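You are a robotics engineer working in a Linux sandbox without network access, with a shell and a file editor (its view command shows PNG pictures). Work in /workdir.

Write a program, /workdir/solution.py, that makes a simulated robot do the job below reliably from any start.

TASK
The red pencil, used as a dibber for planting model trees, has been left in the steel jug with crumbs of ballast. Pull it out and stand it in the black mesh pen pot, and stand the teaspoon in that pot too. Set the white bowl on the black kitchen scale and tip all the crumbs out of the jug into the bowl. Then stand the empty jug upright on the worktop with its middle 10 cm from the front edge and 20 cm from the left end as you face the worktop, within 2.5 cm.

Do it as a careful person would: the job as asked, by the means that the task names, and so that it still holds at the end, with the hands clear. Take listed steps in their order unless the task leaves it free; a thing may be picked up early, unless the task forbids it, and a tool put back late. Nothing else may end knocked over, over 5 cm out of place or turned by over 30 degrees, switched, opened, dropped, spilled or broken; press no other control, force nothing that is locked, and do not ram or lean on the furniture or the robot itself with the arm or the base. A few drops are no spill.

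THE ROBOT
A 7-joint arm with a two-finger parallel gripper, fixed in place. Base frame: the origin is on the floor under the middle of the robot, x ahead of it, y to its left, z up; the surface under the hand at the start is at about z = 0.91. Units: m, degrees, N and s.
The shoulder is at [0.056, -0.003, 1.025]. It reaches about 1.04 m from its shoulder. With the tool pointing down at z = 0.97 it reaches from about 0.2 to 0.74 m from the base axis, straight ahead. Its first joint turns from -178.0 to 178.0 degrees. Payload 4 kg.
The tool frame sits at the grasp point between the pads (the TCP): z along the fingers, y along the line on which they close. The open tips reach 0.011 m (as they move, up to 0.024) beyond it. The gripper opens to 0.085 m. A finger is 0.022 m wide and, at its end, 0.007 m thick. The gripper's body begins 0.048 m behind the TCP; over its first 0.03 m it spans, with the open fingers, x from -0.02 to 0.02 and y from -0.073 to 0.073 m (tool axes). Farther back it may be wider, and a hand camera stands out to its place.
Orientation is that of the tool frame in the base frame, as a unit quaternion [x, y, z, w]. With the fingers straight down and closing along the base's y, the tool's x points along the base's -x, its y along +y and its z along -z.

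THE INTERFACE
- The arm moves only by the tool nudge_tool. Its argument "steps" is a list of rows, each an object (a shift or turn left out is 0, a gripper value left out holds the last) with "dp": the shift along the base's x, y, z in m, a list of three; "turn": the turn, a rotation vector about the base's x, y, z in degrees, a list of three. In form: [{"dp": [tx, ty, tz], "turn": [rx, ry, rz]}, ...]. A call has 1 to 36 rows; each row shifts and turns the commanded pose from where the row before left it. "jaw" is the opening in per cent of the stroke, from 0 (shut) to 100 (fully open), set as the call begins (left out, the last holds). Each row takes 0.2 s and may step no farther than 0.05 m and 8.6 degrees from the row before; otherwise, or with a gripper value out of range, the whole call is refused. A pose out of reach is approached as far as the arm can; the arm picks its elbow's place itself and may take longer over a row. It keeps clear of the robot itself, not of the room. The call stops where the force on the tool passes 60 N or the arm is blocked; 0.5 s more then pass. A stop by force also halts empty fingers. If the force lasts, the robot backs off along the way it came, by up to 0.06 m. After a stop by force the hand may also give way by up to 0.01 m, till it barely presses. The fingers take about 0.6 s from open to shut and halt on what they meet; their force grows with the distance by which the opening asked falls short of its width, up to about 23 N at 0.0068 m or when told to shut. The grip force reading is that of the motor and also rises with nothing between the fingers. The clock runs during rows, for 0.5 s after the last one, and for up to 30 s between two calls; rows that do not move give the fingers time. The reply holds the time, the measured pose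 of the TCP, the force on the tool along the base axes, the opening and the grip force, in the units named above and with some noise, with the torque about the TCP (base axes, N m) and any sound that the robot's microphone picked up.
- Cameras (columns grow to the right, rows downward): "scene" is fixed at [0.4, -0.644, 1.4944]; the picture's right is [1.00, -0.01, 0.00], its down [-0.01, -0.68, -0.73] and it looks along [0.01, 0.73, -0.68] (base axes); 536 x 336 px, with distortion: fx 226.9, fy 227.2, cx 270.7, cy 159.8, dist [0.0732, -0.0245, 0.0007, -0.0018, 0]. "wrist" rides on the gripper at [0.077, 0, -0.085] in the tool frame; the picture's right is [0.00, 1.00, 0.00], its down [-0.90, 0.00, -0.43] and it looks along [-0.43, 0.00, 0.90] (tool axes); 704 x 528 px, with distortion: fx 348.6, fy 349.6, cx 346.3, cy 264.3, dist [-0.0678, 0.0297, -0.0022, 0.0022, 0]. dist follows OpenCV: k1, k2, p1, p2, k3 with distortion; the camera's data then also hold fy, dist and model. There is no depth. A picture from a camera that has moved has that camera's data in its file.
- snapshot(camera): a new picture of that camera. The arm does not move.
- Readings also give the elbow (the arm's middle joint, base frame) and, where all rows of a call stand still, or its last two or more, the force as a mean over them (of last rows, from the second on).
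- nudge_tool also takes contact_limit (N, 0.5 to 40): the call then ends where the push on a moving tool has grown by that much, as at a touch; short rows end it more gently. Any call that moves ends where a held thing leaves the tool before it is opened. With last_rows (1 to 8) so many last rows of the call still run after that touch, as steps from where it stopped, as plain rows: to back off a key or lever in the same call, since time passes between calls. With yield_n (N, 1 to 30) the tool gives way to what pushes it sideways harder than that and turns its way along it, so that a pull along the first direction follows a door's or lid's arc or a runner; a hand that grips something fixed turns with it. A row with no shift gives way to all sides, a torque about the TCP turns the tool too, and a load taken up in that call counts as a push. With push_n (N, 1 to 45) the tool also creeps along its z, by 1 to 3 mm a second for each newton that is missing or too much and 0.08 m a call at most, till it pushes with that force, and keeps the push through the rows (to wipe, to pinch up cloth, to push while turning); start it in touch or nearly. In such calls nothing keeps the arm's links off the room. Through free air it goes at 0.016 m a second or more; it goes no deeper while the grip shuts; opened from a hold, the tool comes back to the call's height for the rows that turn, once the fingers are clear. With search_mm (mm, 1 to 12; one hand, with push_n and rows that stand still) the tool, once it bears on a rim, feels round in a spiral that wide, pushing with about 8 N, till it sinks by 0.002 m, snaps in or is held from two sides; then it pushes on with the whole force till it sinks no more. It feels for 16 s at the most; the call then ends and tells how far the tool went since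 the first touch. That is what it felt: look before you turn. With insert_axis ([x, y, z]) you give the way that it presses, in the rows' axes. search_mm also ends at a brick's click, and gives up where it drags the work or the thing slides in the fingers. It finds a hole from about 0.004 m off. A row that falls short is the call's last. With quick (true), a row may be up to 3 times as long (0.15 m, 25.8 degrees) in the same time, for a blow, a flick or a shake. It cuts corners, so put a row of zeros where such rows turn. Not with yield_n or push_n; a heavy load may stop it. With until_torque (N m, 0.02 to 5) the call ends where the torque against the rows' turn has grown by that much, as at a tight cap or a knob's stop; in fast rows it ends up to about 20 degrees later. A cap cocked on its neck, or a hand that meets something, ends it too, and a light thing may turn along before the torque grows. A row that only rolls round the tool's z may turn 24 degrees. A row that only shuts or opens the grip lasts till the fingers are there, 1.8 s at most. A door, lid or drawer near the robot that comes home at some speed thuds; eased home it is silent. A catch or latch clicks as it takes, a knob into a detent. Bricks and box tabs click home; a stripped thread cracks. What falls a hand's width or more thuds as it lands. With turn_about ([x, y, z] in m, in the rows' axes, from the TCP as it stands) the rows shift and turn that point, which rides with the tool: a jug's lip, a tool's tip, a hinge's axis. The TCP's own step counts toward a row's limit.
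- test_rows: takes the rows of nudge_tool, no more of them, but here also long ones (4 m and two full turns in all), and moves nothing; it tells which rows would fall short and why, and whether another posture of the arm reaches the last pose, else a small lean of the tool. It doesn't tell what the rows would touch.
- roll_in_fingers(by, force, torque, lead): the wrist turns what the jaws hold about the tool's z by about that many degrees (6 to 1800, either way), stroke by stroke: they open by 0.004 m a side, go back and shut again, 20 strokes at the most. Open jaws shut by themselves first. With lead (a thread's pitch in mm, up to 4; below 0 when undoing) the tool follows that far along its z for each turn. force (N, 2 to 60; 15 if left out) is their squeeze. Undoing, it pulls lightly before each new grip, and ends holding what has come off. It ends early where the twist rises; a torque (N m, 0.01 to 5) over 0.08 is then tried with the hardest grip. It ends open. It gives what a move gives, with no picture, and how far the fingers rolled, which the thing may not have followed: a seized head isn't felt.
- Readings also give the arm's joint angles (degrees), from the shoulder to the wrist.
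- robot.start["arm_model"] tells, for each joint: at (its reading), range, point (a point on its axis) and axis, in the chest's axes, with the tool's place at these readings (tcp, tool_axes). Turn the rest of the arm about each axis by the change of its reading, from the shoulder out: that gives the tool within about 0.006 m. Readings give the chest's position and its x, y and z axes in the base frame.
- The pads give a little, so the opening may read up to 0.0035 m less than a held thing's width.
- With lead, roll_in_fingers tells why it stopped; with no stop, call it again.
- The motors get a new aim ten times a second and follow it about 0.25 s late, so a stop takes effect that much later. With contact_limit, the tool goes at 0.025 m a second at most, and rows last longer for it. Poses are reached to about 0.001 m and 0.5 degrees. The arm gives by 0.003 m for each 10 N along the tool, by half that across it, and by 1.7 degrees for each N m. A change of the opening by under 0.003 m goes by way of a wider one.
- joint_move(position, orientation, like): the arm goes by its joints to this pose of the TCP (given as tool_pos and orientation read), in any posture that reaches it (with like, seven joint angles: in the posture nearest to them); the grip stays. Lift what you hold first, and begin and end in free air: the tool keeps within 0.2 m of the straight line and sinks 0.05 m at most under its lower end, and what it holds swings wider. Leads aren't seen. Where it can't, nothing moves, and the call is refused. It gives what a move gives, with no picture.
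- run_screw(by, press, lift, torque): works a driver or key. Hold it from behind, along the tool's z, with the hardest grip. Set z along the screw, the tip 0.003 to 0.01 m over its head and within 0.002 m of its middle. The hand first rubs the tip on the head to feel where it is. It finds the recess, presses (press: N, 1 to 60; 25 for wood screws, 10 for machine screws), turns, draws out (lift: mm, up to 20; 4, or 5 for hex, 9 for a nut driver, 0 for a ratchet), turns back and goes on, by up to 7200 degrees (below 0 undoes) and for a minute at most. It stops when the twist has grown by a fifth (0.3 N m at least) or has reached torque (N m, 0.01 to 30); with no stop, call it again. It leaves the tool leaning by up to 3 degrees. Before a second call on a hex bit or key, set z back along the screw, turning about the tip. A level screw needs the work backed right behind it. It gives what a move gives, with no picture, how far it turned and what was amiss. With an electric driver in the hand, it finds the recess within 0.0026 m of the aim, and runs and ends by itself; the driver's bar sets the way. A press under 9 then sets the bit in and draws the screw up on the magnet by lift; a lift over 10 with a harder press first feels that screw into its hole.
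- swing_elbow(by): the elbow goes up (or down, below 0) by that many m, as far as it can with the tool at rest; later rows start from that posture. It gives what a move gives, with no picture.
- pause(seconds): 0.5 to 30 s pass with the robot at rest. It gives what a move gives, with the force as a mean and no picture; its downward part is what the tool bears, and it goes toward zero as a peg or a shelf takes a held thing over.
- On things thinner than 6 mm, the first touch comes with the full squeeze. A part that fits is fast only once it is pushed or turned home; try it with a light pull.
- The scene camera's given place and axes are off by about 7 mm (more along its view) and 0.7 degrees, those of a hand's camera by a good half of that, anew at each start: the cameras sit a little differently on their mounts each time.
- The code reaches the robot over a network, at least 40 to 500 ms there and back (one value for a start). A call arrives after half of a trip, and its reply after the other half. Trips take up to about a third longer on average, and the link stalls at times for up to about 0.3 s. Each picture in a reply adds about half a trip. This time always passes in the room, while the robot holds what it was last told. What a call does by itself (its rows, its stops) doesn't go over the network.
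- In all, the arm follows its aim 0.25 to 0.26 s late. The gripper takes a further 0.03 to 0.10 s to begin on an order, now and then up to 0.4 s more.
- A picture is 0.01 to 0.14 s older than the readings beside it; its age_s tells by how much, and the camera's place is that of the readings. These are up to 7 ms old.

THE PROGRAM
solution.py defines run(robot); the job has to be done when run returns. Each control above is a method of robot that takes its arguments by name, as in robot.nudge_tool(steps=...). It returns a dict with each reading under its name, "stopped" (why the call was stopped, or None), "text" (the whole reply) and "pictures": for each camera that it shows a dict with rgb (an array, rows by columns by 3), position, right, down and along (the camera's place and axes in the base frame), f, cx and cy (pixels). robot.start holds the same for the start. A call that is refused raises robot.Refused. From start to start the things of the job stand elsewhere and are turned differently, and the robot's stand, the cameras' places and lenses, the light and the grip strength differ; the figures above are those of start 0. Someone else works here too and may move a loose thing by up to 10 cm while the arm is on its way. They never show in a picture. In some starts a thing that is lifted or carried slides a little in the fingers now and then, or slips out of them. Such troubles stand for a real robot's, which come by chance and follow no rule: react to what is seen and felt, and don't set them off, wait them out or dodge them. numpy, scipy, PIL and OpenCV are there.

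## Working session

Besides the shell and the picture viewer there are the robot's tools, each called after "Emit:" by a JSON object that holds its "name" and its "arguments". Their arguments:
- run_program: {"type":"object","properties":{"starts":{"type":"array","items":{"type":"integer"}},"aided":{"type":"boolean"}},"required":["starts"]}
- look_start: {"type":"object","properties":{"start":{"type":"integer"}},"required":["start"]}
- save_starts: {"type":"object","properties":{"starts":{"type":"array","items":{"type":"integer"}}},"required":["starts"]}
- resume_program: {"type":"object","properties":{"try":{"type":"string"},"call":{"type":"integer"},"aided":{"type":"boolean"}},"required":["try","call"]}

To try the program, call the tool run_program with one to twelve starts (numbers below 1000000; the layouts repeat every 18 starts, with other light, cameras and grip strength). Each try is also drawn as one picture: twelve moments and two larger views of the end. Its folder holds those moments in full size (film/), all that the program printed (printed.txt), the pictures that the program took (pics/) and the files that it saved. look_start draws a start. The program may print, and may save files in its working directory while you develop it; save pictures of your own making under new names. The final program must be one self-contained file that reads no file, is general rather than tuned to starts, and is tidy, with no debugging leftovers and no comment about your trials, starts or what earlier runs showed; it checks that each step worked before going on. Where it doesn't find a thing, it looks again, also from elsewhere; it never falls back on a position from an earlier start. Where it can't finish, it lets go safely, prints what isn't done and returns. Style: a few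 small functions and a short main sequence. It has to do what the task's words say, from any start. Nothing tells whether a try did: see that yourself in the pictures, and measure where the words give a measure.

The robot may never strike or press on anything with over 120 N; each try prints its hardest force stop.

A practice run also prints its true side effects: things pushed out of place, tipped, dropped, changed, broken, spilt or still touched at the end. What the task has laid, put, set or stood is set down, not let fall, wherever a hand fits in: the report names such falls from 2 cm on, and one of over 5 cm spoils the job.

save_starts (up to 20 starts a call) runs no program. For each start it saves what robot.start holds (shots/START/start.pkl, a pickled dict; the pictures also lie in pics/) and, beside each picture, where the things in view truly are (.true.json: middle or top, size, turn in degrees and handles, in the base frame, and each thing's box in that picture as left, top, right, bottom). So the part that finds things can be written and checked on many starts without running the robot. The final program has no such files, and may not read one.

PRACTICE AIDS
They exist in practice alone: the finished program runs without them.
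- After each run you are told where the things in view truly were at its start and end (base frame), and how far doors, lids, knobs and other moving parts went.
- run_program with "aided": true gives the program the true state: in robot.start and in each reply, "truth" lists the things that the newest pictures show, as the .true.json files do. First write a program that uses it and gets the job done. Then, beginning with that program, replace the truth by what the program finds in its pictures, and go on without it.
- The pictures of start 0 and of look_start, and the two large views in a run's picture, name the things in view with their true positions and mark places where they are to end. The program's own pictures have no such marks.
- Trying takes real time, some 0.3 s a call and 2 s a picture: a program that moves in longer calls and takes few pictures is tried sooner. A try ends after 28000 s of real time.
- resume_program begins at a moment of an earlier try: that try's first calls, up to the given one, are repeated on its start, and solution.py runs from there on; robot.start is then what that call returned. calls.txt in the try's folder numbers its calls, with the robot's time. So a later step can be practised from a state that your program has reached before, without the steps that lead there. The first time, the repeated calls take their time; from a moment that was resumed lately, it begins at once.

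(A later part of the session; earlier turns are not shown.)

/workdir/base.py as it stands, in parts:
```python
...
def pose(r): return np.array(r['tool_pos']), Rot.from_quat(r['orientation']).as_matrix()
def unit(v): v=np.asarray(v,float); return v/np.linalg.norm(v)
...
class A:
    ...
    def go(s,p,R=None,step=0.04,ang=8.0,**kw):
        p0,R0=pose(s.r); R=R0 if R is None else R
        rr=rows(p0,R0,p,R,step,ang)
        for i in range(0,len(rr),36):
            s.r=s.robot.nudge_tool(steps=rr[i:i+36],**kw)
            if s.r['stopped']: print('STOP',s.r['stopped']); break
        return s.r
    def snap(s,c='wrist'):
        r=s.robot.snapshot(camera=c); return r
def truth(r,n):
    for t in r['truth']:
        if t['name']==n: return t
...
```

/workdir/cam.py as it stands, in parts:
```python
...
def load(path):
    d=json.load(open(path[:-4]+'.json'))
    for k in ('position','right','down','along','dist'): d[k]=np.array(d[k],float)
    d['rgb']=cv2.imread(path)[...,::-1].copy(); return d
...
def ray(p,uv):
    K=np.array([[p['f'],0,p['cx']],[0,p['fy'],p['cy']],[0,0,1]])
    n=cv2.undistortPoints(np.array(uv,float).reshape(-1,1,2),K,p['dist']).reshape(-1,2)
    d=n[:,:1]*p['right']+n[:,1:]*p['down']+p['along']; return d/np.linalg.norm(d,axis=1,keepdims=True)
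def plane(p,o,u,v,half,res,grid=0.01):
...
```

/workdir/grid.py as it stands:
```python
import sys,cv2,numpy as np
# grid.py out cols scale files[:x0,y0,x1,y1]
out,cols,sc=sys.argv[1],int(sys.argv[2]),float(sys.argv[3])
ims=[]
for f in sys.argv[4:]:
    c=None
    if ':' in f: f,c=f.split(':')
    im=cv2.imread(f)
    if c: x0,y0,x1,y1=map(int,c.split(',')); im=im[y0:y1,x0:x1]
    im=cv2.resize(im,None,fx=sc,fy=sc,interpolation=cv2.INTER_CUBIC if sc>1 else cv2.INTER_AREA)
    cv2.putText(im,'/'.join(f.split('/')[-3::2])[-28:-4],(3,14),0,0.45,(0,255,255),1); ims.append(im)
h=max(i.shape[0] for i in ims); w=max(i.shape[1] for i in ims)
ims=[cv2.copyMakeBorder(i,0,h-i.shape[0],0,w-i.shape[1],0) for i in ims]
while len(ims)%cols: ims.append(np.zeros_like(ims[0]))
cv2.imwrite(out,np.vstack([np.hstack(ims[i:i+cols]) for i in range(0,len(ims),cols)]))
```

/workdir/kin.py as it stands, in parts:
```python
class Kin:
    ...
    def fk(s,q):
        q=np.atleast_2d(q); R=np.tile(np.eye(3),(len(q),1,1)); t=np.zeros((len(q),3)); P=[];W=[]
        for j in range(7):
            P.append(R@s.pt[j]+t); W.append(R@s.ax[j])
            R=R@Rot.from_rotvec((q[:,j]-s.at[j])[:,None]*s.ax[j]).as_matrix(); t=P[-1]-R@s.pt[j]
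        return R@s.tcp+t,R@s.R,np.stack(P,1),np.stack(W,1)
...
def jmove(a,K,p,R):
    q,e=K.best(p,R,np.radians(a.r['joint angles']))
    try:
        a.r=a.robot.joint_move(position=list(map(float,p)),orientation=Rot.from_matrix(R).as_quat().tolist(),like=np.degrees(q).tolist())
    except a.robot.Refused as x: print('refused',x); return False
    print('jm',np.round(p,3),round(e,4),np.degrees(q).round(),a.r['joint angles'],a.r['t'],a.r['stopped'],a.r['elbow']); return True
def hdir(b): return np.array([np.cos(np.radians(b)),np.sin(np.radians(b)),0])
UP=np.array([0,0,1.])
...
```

Emit:
{"name": "run_program", "arguments": {"starts": [4], "aided": true}}

```text
start 4: the program ran to its end; ended at 64 s after 29 calls; force stops 0; side effects: scale was pushed out of place; picture: runs/004_start4/film.png
truly, at the start (base frame, m): pencil middle [0.667, 0.348, 0.914], turned -131.0 degrees; pen pot middle [0.45, 0.168, 0.959], turned 174.0 degrees; teaspoon middle [0.437, -0.441, 0.917], turned 137.0 degrees; mixing bowl middle [0.681, -0.213, 0.944], turned 63.0 degrees; kitchen scale pan top [0.616, 0.0, 0.928], turned -90.0 degrees; ballast jug middle [0.732, 0.19, 0.968], turned -40.0 degrees; hobby cupboard worktop top [0.688, -0.55, 0.91], turned -90.0 degrees; small enamel tin middle [0.62, 0.398, 1.018], turned 180.0 degrees; small enamel tin middle [0.62, 0.398, 0.946], turned 180.0 degrees; kitchen scale tare button middle [0.512, -0.055, 0.929], slid to -0.0 (shut 0.0, open 0.002); kitchen scale middle [0.598, 0.0, 0.919], turned -90.0 degrees
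truly, at the end (base frame, m): pencil middle [0.667, 0.348, 0.914], turned -131.0 degrees; pen pot middle [0.45, 0.168, 0.959], turned 174.0 degrees; teaspoon middle [0.437, -0.441, 0.917], turned 137.0 degrees; mixing bowl middle [0.763, -0.131, 0.944], turned 2.0 degrees; kitchen scale pan top [0.619, 0.069, 0.928], turned -71.0 degrees; ballast jug middle [0.732, 0.19, 0.968], turned -40.0 degrees; hobby cupboard worktop top [0.688, -0.55, 0.91], turned -90.0 degrees; kitchen scale middle [0.602, 0.063, 0.919], turned -71.0 degrees; small enamel tin middle [0.62, 0.398, 1.018], turned 180.0 degrees; lid middle [0.883, -0.102, 0.969], turned -80.0 degrees; spares box middle [0.883, -0.102, 0.94], turned -80.0 degrees
truly, parts that move: kitchen scale tare button slides from 0 (shut) to 2 (open) mm: -0 at the start, -0 to -0 on the way, -0 at the end; top left hobby cupboard drawer slides from 0 (shut) to 475 (open) mm: 0 at the start, 0 to 0 on the way, 0 at the end; second left hobby cupboard drawer slides from 0 (shut) to 475 (open) mm: 0 at the start, 0 to 0 on the way, 0 at the end
jm [0.684 0.192 1.078] 0.0 [13. 30. -6. 66.  2. 59.  2.] [14.2, 30.0, -3.8, 65.8, 1.0, 59.4, 2.7] 7.9 None [0.267, 0.0435, 1.3887]
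jm [ 0.513 -0.328  1.241] 0.0 [ -67.   16.    0.  111. -103.   74.    6.] [-65.5, 16.3, 2.1, 110.4, -102.8, 74.5, 5.4] 14.2 None [0.1074, -0.1147, 1.432]
[0.5132, -0.3279, 1.2411] [-0.35, 0.614, -0.324, 0.629] 0.0853
jm [ 0.513 -0.328  1.241] 0.0 [ -63.   16.    5.  111. -103.   75.  -85.] [-63.0, 16.0, 5.3, 110.7, -103.2, 75.1, -84.6] 21.5 None [0.1102, -0.1082, 1.4308]
[0.5133, -0.3277, 1.2414] [0.187, 0.682, 0.213, 0.674] 0.0853
jm [ 0.513 -0.328  1.241] 0.0 [ -63.   16.    5.  111. -103.   75.  -85.] [-63.0, 16.0, 5.3, 110.7, -103.2, 75.1, -84.6] 24.2 None [0.1102, -0.1082, 1.4308]
[0.5133, -0.3277, 1.2413] [0.187, 0.682, 0.213, 0.674] 0.0252
jm [ 0.513 -0.328  1.241] 0.0 [ -58.   16.   12.  111. -104.   77.   95.] [-55.6, 16.1, 14.5, 110.9, -104.0, 77.7, 94.3] 36.3 None [0.1213, -0.0997, 1.4315]
[0.5135, -0.3274, 1.2412] [0.683, -0.188, 0.673, -0.214] 0.0001
jm [ 0.413 -0.417  0.977] 0.0 [-42.  20.  13. 101. -14.  35.  18.] [-41.7, 20.4, 13.0, 100.9, -13.5, 35.1, 17.3] 45.7 None [0.1684, -0.1033, 1.4184]
jm [ 0.519 -0.349  0.972] 0.0 [-32.  40.  11.  63.  -7.  78.  87.] [-31.9, 39.8, 11.3, 62.8, -7.3, 78.1, 87.2] 50.3 None [0.2886, -0.1472, 1.3472]
jm [ 0.526 -0.157  0.985] 0.0259 [-71.  53. -90. 139. -50. -72.  68.] [-71.6, 51.3, -88.9, 141.8, -49.7, -69.6, 66.5] 58.8 None [0.1498, -0.3106, 1.2935]
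jm [0.6  0.2  1.25] 0.0 [-32.  23. -66. 129.  -9. -63.  27.] [-31.1, 21.8, -65.0, 129.4, -9.2, -63.0, 26.2] 61.9 None [0.1831, -0.085, 1.4198]
jm [0.6  0.1  1.15] 0.0064 [-43.  43. -60. 139.  15. -77.  31.] [-41.6, 41.2, -57.1, 140.0, 16.1, -77.7, 28.8] 64.2 None [0.2584, -0.1891, 1.3439]
```

```bash
cd /workdir; P=runs/004_start4/pics; ls $P/*.png | xargs -n1 basename | tr '\n' ' '; W=($(ls $P/*wrist.png)); python3 grid.py /tmp/g.png 3 0.75 ${W[1]} ${W[6]} ${W[7]} ${W[8]} ${W[9]} ${W[4]}
cat > t1.py <<'E'
from cam import *
import glob
from scipy.spatial.transform import Rotation as Rot
fs=sorted(glob.glob('runs/004_start4/pics/*scene.png'))[1:]
Q=[[-0.35, 0.614, -0.324, 0.629],[0.187, 0.682, 0.213, 0.674],[0.187, 0.682, 0.213, 0.674],[0.683, -0.188, 0.673, -0.214]]
ims=[]
for i,(f,q) in enumerate(zip(fs,Q)):
    R=Rot.from_quat(q).as_matrix()
    ims.append(plane(load(f),np.array([0.5133,-0.3277,1.2413])-0.1*R[:,2],R[:,2],R[:,0] if i==0 else R[:,1],0.15,0.0005))
cv2.imwrite('/tmp/h.png',np.vstack([np.hstack(ims[:2]),np.hstack(ims[2:])]))
E
python3 t1.py
```

```text
000_scene.png 000_wrist.png 003_wrist.png 007_scene.png 008_wrist.png 012_scene.png 013_wrist.png 016_scene.png 017_wrist.png 021_scene.png 022_wrist.png 026_wrist.png 028_wrist.png 031_wrist.png 033_wrist.png 036_wrist.png 
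```

View /tmp/g.png

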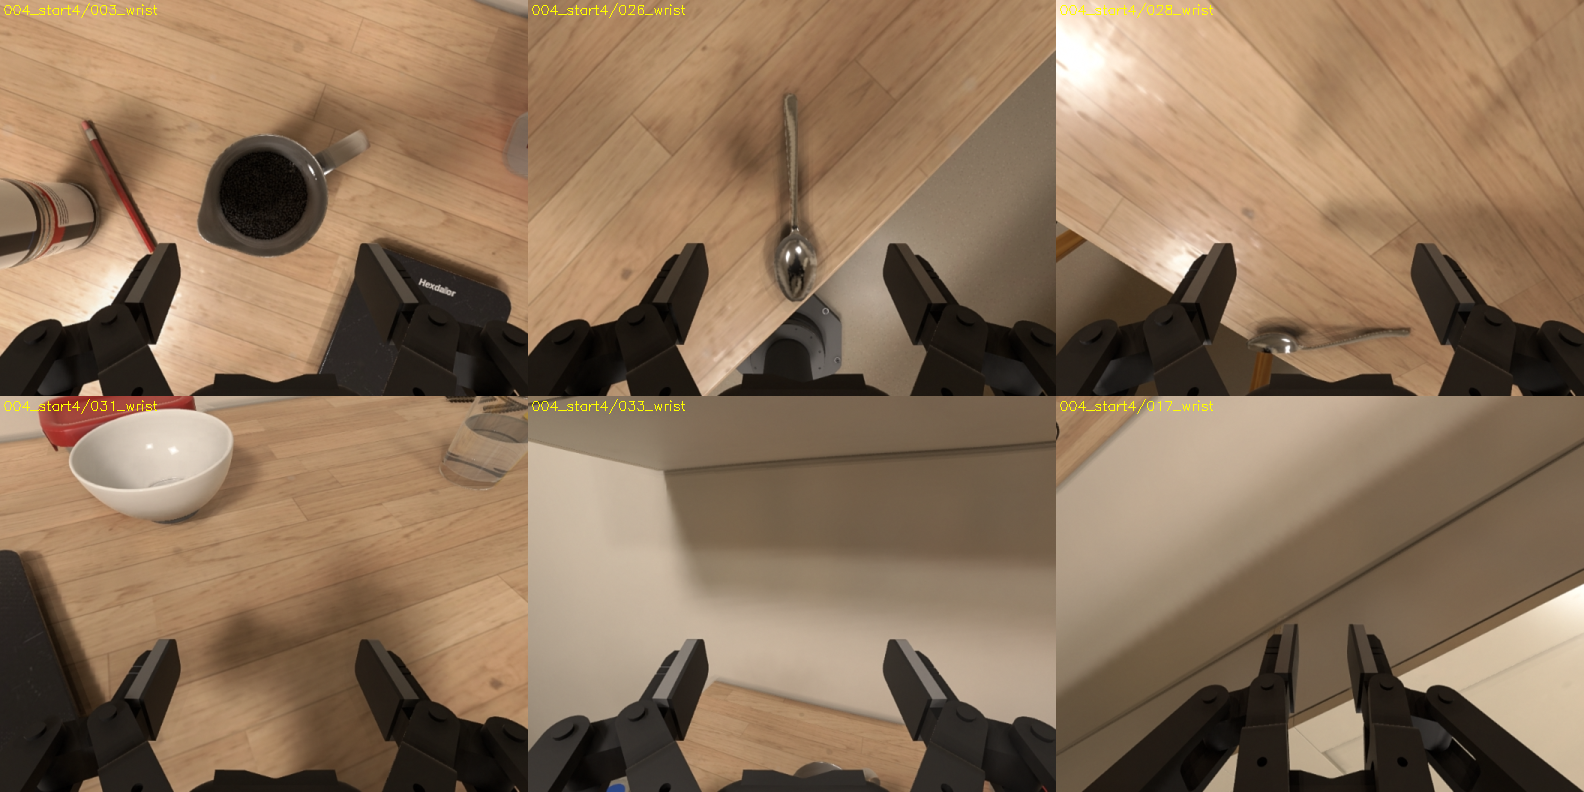

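View /tmp/h.png

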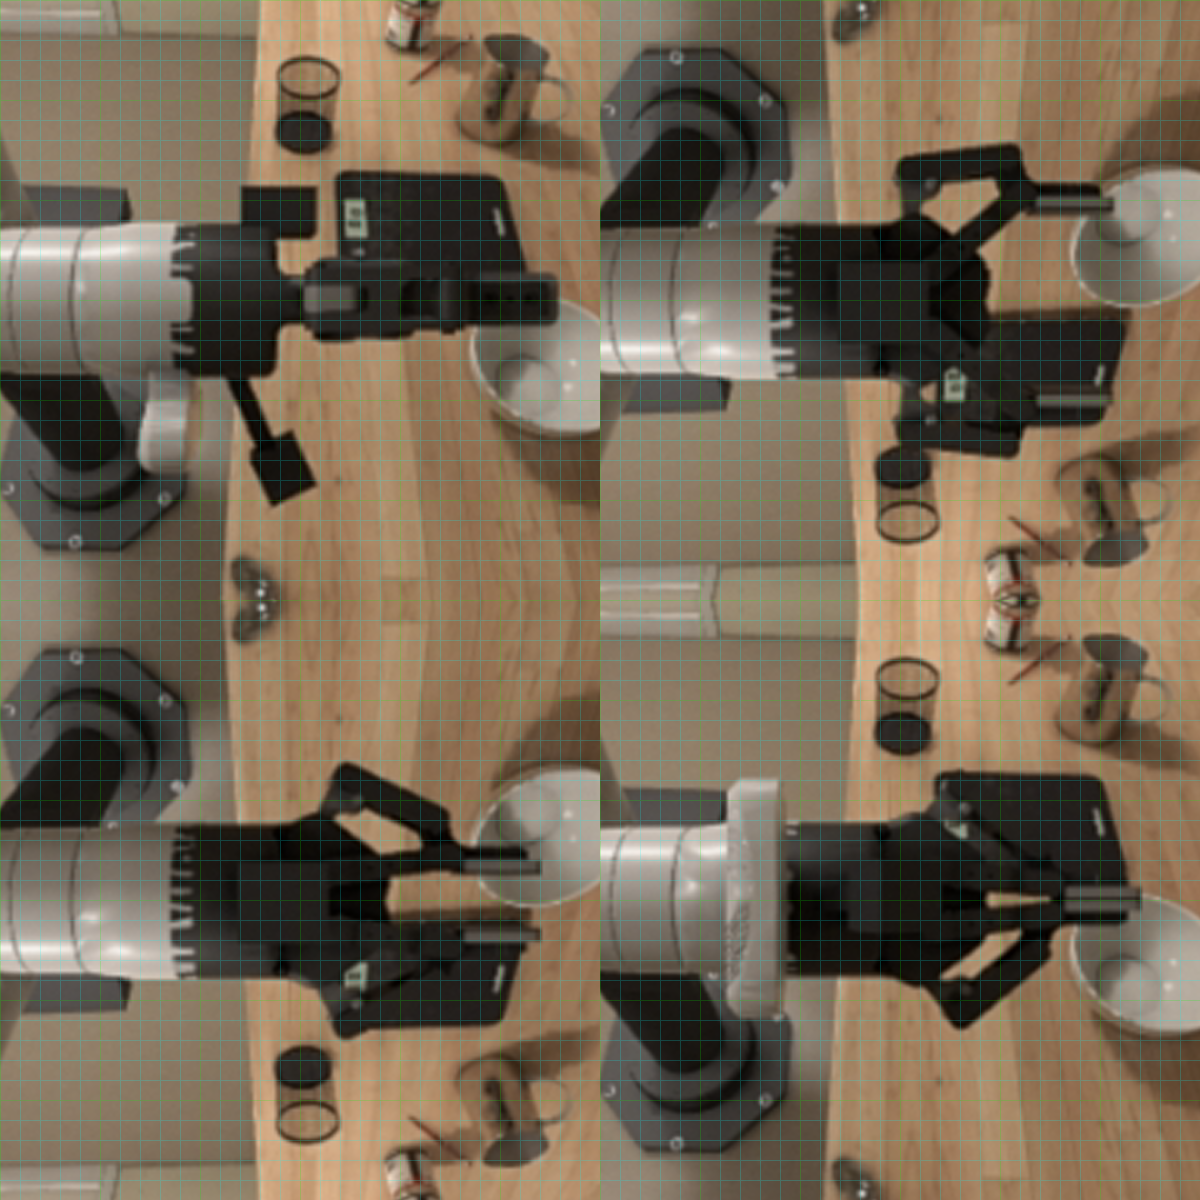

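```bash
cd /workdir; cat > ex.py <<'E'
def tj(r,n='ballast jug'):
    t=truth(r,n); return None if t is None else (t['centre'],t['yaw'],t['tilt'],t['foot_top_z'])
def rep(tag,r,n='ballast jug'): print(tag,r['stopped'],r['tool_pos'],'gap',r['finger_gap'],r['gripper_force'],'F',r.get('mean force',r['ft_force']),'M',r['moment'],tj(r,n))
def turn(a,rv,about):
    p,R=pose(a.r); Q=Rot.from_rotvec(rv,degrees=True).as_matrix(); return a.go(about+Q@(p-about),Q@R,0.02,5)
E
cat base.py kin.py ex.py > solution.py; cat >> solution.py <<'E'
def run(robot):
    a=A(robot); r=robot.start; K=Kin(r)
    J=np.array(truth(r,'ballast jug')['centre'])-0.021*hdir(-40); J[2]=0.91
    for b,beta in ((200,0),(190,45)):
        n=unit(hdir(b)+0.1*UP); h=hdir(b-90); dn=np.cross(n,h); dn*=-np.sign(dn[2])
        z=dn*np.cos(np.radians(beta))+h*np.sin(np.radians(beta))
        R=np.column_stack([np.cross(n,z),n,z]); 
        if R[:,0]@h<0: R=R*[-1,-1,1]
        G=J+0.039*hdir(b)+[0,0,0.112-0.010]
        jmove(a,K,G+[0,0,0.1],R); a.r=robot.nudge_tool(steps=[{}]*3,jaw=30)
        rep('pre',robot.pause(seconds=2))
        a.go(G-0.04*dn,R); a.snap()
        rep('down',a.go(G,R,contact_limit=4))
        a.r=robot.nudge_tool(steps=[{}]*5,jaw=0); rep('shut',a.r)
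        rep('lift',a.go(G+[0,0,0.09],R,0.01)); rep('w',robot.pause(seconds=2)); a.snap()
        P=pose(a.r)[0]
        for k in (25,25,20,-35,-35): rep('roll%d'%k,turn(a,np.cross(UP,h)*k,P))
        rep('set',a.go(G+[0,0,-0.003],R,0.01))
        a.r=robot.nudge_tool(steps=[{}]*5,jaw=30); rep('open',a.r)
        a.go(G+[0,0,0.1],R); rep('up',a.r)
        J=np.array(truth(a.r,'ballast jug')['centre'])-0.021*hdir(truth(a.r,'ballast jug')['yaw']); J[2]=0.91
E
```

```text
(no output)
```

Emit:
{"name": "run_program", "arguments": {"starts": [4], "aided": true}}

```text
start 4: the program ran to its end; ended at 63 s after 36 calls; force stops 0; side effects: none; picture: runs/005_start4/film.png
truly, at the start (base frame, m): pencil middle [0.667, 0.348, 0.914], turned -131.0 degrees; pen pot middle [0.45, 0.168, 0.959], turned 174.0 degrees; teaspoon middle [0.437, -0.441, 0.917], turned 137.0 degrees; mixing bowl middle [0.681, -0.213, 0.944], turned 63.0 degrees; kitchen scale pan top [0.616, 0.0, 0.928], turned -90.0 degrees; ballast jug middle [0.732, 0.19, 0.968], turned -40.0 degrees; hobby cupboard worktop top [0.688, -0.55, 0.91], turned -90.0 degrees; small enamel tin middle [0.62, 0.398, 1.018], turned 180.0 degrees; small enamel tin middle [0.62, 0.398, 0.946], turned 180.0 degrees; kitchen scale tare button middle [0.512, -0.055, 0.929], slid to -0.0 (shut 0.0, open 0.002); kitchen scale middle [0.598, 0.0, 0.919], turned -90.0 degrees
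truly, at the end (base frame, m): pencil middle [0.667, 0.348, 0.914], turned -131.0 degrees; pen pot middle [0.45, 0.168, 0.959], turned 174.0 degrees; teaspoon middle [0.437, -0.441, 0.917], turned 137.0 degrees; mixing bowl middle [0.681, -0.213, 0.944], turned 63.0 degrees; kitchen scale pan top [0.616, 0.0, 0.928], turned -90.0 degrees; ballast jug middle [0.798, 0.205, 0.968], turned -29.0 degrees; hobby cupboard worktop top [0.688, -0.55, 0.91], turned -90.0 degrees; small enamel tin middle [0.62, 0.399, 1.018], turned -180.0 degrees; small enamel tin middle [0.62, 0.398, 0.946], turned 180.0 degrees; kitchen scale middle [0.598, 0.0, 0.919], turned -90.0 degrees; lid middle [0.868, -0.1, 0.969], turned -90.0 degrees; spares box middle [0.868, -0.1, 0.94], turned -90.0 degrees
truly, parts that move: kitchen scale tare button slides from 0 (shut) to 2 (open) mm: -0 at the start, -0 to -0 on the way, -0 at the end; top left hobby cupboard drawer slides from 0 (shut) to 475 (open) mm: 0 at the start, 0 to 0 on the way, 0 at the end
 0.968], -41.0, 0, [0.91, 1.026])
open None [0.6711, 0.1918, 1.0178] gap 0.0261 0.2 F [0.09, 0.03, 0.12] M [-0.01, 0.04, 0.02] ([0.753, 0.191, 0.968], -41.0, 0, [0.91, 1.026])
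up None [0.6711, 0.1918, 1.0179] gap 0.0261 0.0 F [0.5, -0.2, 0.8] M [0.02, -0.01, 0.0] ([0.753, 0.191, 0.968], -41.0, 0, [0.91, 1.026])
refused it found no way there; nothing moved
pre None [0.6711, 0.1918, 1.0178] gap 0.0261 0.1 F [0.03, -0.24, -0.06] M [-0.02, 0.0, -0.02] ([0.753, 0.191, 0.968], -41.0, 0, [0.91, 1.026])
STOP stopped in row 3: the force on the tool changed by as much as was asked; the commanded pose now lies on the row's line, as far along as the tool got
down stopped in row 3: the force on the tool changed by as much as was asked; the commanded pose now lies on the row's line, as far along as the tool got [0.6805, 0.1937, 1.0158] gap 0.0261 0.1 F [-0.1, 0.2, 0.0] M [0.01, -0.04, 0.01] ([0.764, 0.191, 0.968], -39.0, 0, [0.91, 1.026])
shut None [0.6803, 0.1938, 1.0159] gap 0.0002 31.6 F [-0.11, 0.23, 0.07] M [-0.01, 0.02, -0.02] ([0.764, 0.191, 0.968], -39.0, 0, [0.91, 1.026])
lift None [0.6803, 0.1938, 1.016] gap 0.0002 31.1 F [0.3, 0.4, 0.8] M [-0.02, 0.01, 0.02] ([0.764, 0.191, 0.968], -39.0, 0, [0.91, 1.026])
w None [0.6803, 0.1938, 1.016] gap 0.0002 31.1 F [0.02, 0.11, -0.06] M [0.02, 0.01, 0.02] ([0.764, 0.191, 0.968], -39.0, 0, [0.91, 1.026])
roll25 None [0.6762, 0.1935, 1.0149] gap 0.0002 30.3 F [0.4, 0.0, -0.3] M [0.02, -0.02, 0.0] ([0.764, 0.191, 0.968], -39.0, 0, [0.91, 1.026])
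roll25 None [0.6753, 0.1918, 1.01] gap 0.0002 30.8 F [-0.3, -0.1, -0.9] M [0.0, -0.01, 0.03] ([0.764, 0.191, 0.968], -39.0, 0, [0.91, 1.026])
roll20 None [0.6784, 0.1886, 1.0074] gap 0.0002 30.7 F [-0.2, -0.8, 0.6] M [0.0, 0.0, 0.02] ([0.765, 0.19, 0.968], -39.0, 0, [0.91, 1.026])
roll-35 None [0.6769, 0.195, 1.0068] gap 0.0002 31.5 F [-0.4, -0.1, -0.6] M [-0.01, -0.01, -0.02] ([0.765, 0.19, 0.968], -39.0, 0, [0.91, 1.026])
roll-35 None [0.6764, 0.1995, 1.0103] gap 0.0002 31.4 F [1.0, 0.7, 0.0] M [0.01, -0.03, -0.02] ([0.765, 0.191, 0.968], -39.0, 0, [0.91, 1.026])
set None [0.6989, 0.1972, 1.009] gap 0.0002 31.6 F [-0.2, -1.3, 3.0] M [-0.05, -0.13, -0.06] ([0.783, 0.2, 0.968], -31.0, 0, [0.91, 1.026])
open None [0.6985, 0.1975, 1.0083] gap 0.0261 0.0 F [-0.38, -0.24, 0.42] M [-0.01, 0.01, -0.01] ([0.798, 0.205, 0.968], -29.0, 0, [0.91, 1.026])
up None [0.6977, 0.1993, 1.0426] gap 0.0261 0.1 F [-0.2, -0.5, -0.1] M [-0.02, 0.04, 0.0] ([0.798, 0.205, 0.968], -29.0, 0, [0.91, 1.026])
```

```bash
cd /workdir; head -18 runs/005_start4/printed.txt | cut -c1-330; ls runs/005_start4/pics/*wrist.png; W=($(ls runs/005_start4/pics/*wrist.png)); python3 grid.py /tmp/g.png 3 0.7 ${W[1]} ${W[2]} ${W[3]}
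```

```text
refused it found no way there; nothing moved
pre None [0.3891, 0.245, 1.2289] gap 0.026 0.1 F [-0.17, -0.08, -0.08] M [0.0, 0.03, 0.02] ([0.732, 0.19, 0.968], -40.0, 0, [0.91, 1.026])
STOP stopped in row 8: the arm was blocked (forearm on something outside); the commanded pose is now the measured one
down None [0.6686, 0.1919, 1.0215] gap 0.026 0.0 F [-1.2, -0.9, -0.4] M [0.03, 0.01, -0.01] ([0.75, 0.191, 0.968], -41.0, 0, [0.91, 1.026])
shut None [0.6693, 0.1921, 1.0215] gap 0.0 30.8 F [-0.2, 0.14, 0.04] M [0.02, -0.02, 0.03] ([0.75, 0.191, 0.968], -41.0, 0, [0.91, 1.026])
lift None [0.6693, 0.1918, 1.0224] gap 0.0 31.1 F [-0.2, 0.1, 1.0] M [-0.05, 0.03, 0.0] ([0.75, 0.191, 0.968], -41.0, 0, [0.91, 1.026])
w None [0.6693, 0.1918, 1.0224] gap 0.0 31.2 F [-0.05, 0.02, 0.04] M [0.01, 0.04, -0.02] ([0.75, 0.191, 0.968], -41.0, 0, [0.91, 1.026])
roll25 None [0.6691, 0.1917, 1.0224] gap 0.0 31.8 F [-0.6, 0.0, 0.6] M [0.03, -0.01, 0.02] ([0.75, 0.191, 0.968], -41.0, 0, [0.91, 1.026])
roll25 None [0.6691, 0.1923, 1.0218] gap 0.0 31.5 F [0.1, 0.4, -0.9] M [-0.03, 0.01, 0.01] ([0.75, 0.191, 0.968], -41.0, 0, [0.91, 1.026])
roll20 None [0.6691, 0.191, 1.025] gap 0.0 31.5 F [0.4, -1.7, 5.2] M [0.88, 0.15, -0.01] ([0.752, 0.19, 0.968], -41.0, 0, [0.91, 1.026])
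roll-35 None [0.6705, 0.1907, 1.0204] gap 0.0 31.7 F [0.5, -0.2, -0.2] M [0.02, 0.0, 0.0] ([0.752, 0.19, 0.968], -41.0, 0, [0.91, 1.026])
roll-35 None [0.6696, 0.1923, 1.021] gap 0.0 31.6 F [-0.6, -0.1, 0.0] M [0.01, -0.01, 0.01] ([0.752, 0.19, 0.968], -41.0, 0, [0.91, 1.026])
set None [0.6711, 0.1917, 1.0179] gap 0.0 31.0 F [-0.2, -0.7, 0.1] M [0.02, -0.01, -0.03] ([0.752, 0.19, 0.968], -41.0, 0, [0.91, 1.026])
open None [0.6711, 0.1918, 1.0178] gap 0.0261 0.2 F [0.09, 0.03, 0.12] M [-0.01, 0.04, 0.02] ([0.753, 0.191, 0.968], -41.0, 0, [0.91, 1.026])
up None [0.6711, 0.1918, 1.0179] gap 0.0261 0.0 F [0.5, -0.2, 0.8] M [0.02, -0.01, 0.0] ([0.753, 0.191, 0.968], -41.0, 0, [0.91, 1.026])
refused it found no way there; nothing moved
pre None [0.6711, 0.1918, 1.0178] gap 0.0261 0.1 F [0.03, -0.24, -0.06] M [-0.02, 0.0, -0.02] ([0.753, 0.191, 0.968], -41.0, 0, [0.91, 1.026])
STOP stopped in row 3: the force on the tool changed by as much as was asked; the commanded pose now lies on the row's line, as far along as the tool got
runs/005_start4/pics/000_wrist.png
runs/005_start4/pics/006_wrist.png
runs/005_start4/pics/012_wrist.png
runs/005_start4/pics/028_wrist.png
runs/005_start4/pics/035_wrist.png
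```

View /tmp/g.png

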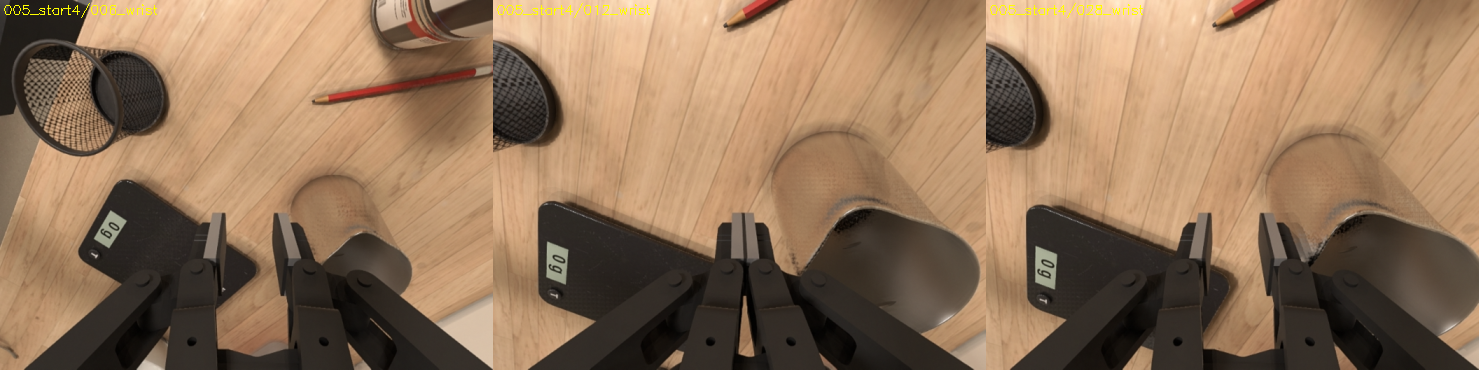

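```bash
cd /workdir; python3 grid.py /tmp/g.png 2 1.3 shots/1/pics/000_scene.png shots/5/pics/000_scene.png runs/004_start4/pics/036_wrist.png:0,0,536,336 runs/004_start4/pics/033_wrist.png:0,0,536,336
```

```text
(no output)
```

View /tmp/g.png

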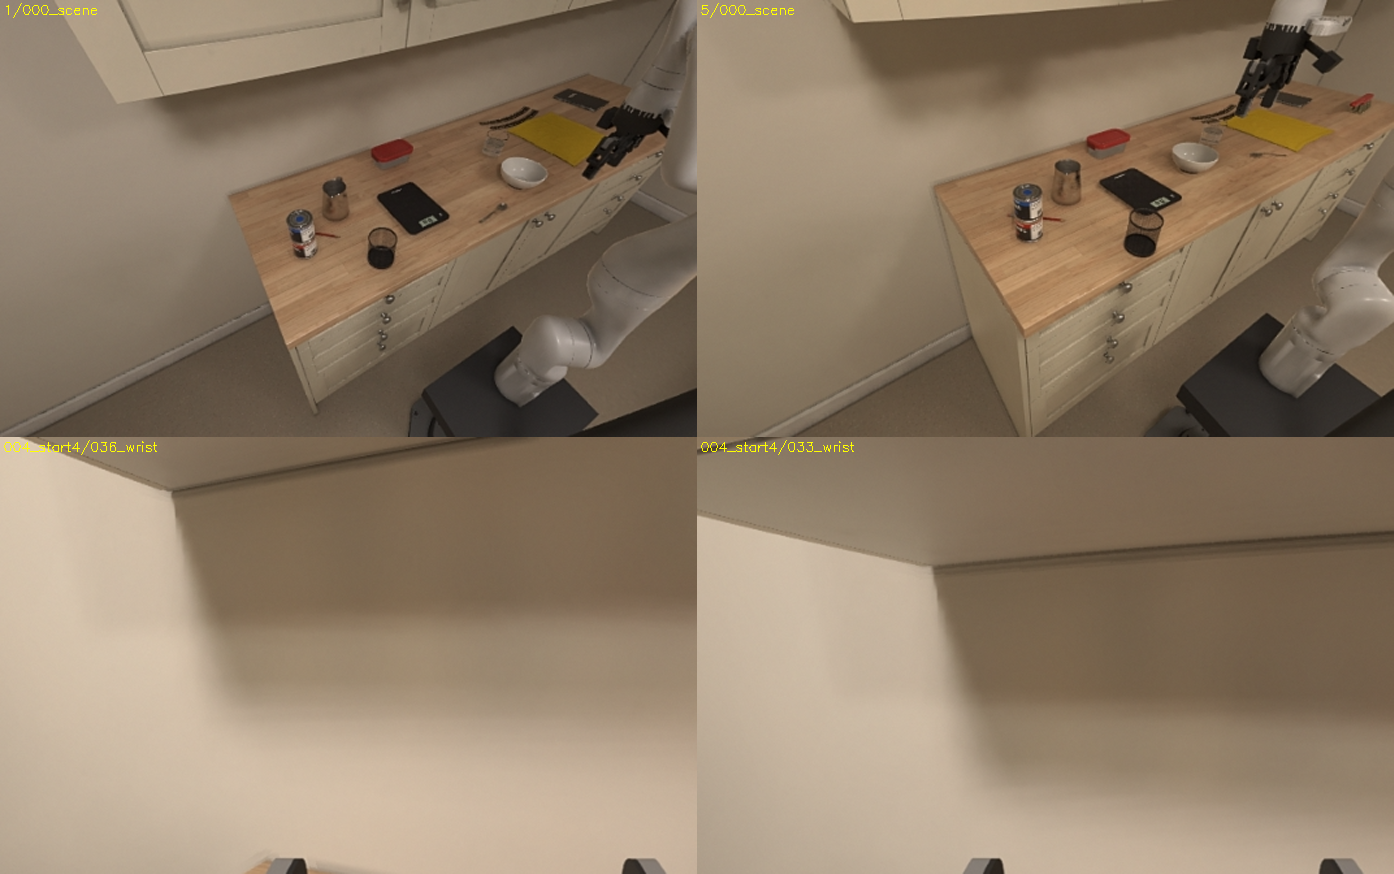

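```bash
cd /workdir; cat > t1.py <<'E'
from cam import *
def tri(L):
    A=np.zeros((3,3));b=np.zeros(3)
    for f,uv,off in L:
        p=load(f); d=ray(p,np.array(uv)/1.3)[0]; M=np.eye(3)-np.outer(d,d); A+=M; b+=M@(p['position']+off)
    return np.linalg.solve(A,b)
print(tri([('shots/1/pics/000_scene.png',(117,103),[0,0,0]),('shots/5/pics/000_scene.png',(853-697,22),[0,0,0])]))
print(tri([('shots/1/pics/000_scene.png',(290,347),[0,0,0]),('shots/5/pics/000_scene.png',(1027-697,333),[0,0,0])]))
print(tri([('runs/004_start4/pics/036_wrist.png',(172,492-437),[0,0,0]),('runs/004_start4/pics/033_wrist.png',(933-697,567-437),[0,0,0])]))
E
python3 t1.py; cat base.py kin.py > /tmp/k.py; cat >> /tmp/k.py <<'E'
K=Kin(pickle.load(open('shots/4/start.pkl','rb')))
print(K.pt, K.tcp)
E
python3 /tmp/k.py; head -c 300 runs/005_start4/calls.txt
```

```text
[0.65211923 0.59311696 1.42173524]
[0.37034616 0.49213685 0.9007539 ]
[0.99822812 0.63660343 1.42231574]
[[ 5.9900000e-02 -2.4000000e-05  8.9650000e-01]
 [ 6.2698160e-02 -4.6251200e-03  1.0249000e+00]
 [ 1.1590844e-01  2.1053600e-02  1.2269000e+00]
 [ 1.6172288e-01  5.7135280e-02  1.4292000e+00]
 [ 3.1127328e-01  1.8307548e-01  1.5018000e+00]
 [ 3.8909796e-01  2.4474436e-01  1.5386000e+00]
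 [ 3.8899804e-01  2.4494440e-01  1.3711000e+00]] [0.38889808 0.24504444 1.2291    ]
1 2.0 s nudge_tool
2 4.6 s pause
3 7.7 s nudge_tool
4 7.8 s snapshot
5 12.6 s nudge_tool
6 14.4 s nudge_tool
7 15.4 s nudge_tool
8 18.1 s pause
9 18.2 s snapshot
10 20.0 s nudge_tool
11 21.8 s nudge_tool
12 23.4 s nudge_tool
13 25.8 s nudge_tool
14 27.8 s nudge_tool
15 28.6 s nudge_tool
16 30.5 s nu
```

```bash
cd /workdir; ls; cat base.py kin.py > /tmp/k.py; cat >> /tmp/k.py <<'E'
K=Kin(pickle.load(open('shots/4/start.pkl','rb')))
n=unit(hdir(200)+0.1*UP); dn=np.cross(n,hdir(110)); dn*=-np.sign(dn[2])
w=np.array([0.6693,0.1918,1.0224])-0.3095*dn; print('wrist',w,np.linalg.norm(w-K.pt[1]))
E
python3 /tmp/k.py
```

```text
base.py
cam.py
ex.py
grid.py
kin.py
mont.py
pics
runs
shots
solution.py
start0
t1.py
tab.py
wrist [0.69823915 0.20233299 1.33036401] 0.7348824883655427
```

```bash
cd /workdir; cat base.py kin.py > /tmp/k.py; cat >> /tmp/k.py <<'E'
np.set_printoptions(precision=4,suppress=True)
for s in (4,0):
    K=Kin(pickle.load(open(f'shots/{s}/start.pkl','rb')))
    t,R,P,W=K.fk(np.zeros(7)); print(t,R,P,W,sep='\n')
E
python3 /tmp/k.py | head -20
```

```text
[[0.0597 0.0013 2.0696]]
[[[-1.     -0.0006 -0.0002]
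  [ 0.0006 -1.      0.    ]
  [-0.0002  0.      1.    ]]]
[[[ 0.0599 -0.      0.8965]
  [ 0.0598 -0.0054  1.0249]
  [ 0.0598 -0.0118  1.2353]
  [ 0.0599 -0.0054  1.4457]
  [ 0.0599  0.0009  1.6542]
  [ 0.0598  0.0012  1.7601]
  [ 0.0598  0.0013  1.9276]]]
[[[ 0.      0.      1.    ]
  [ 0.0003  1.      0.    ]
  [ 0.0001  0.     -1.    ]
  [ 0.0004  1.     -0.    ]
  [ 0.0001 -0.     -1.    ]
  [ 0.0005  1.      0.    ]
  [ 0.0002 -0.     -1.    ]]]
[[0.0599 0.0012 2.0693]]
[[[-1.     -0.0003  0.    ]
```

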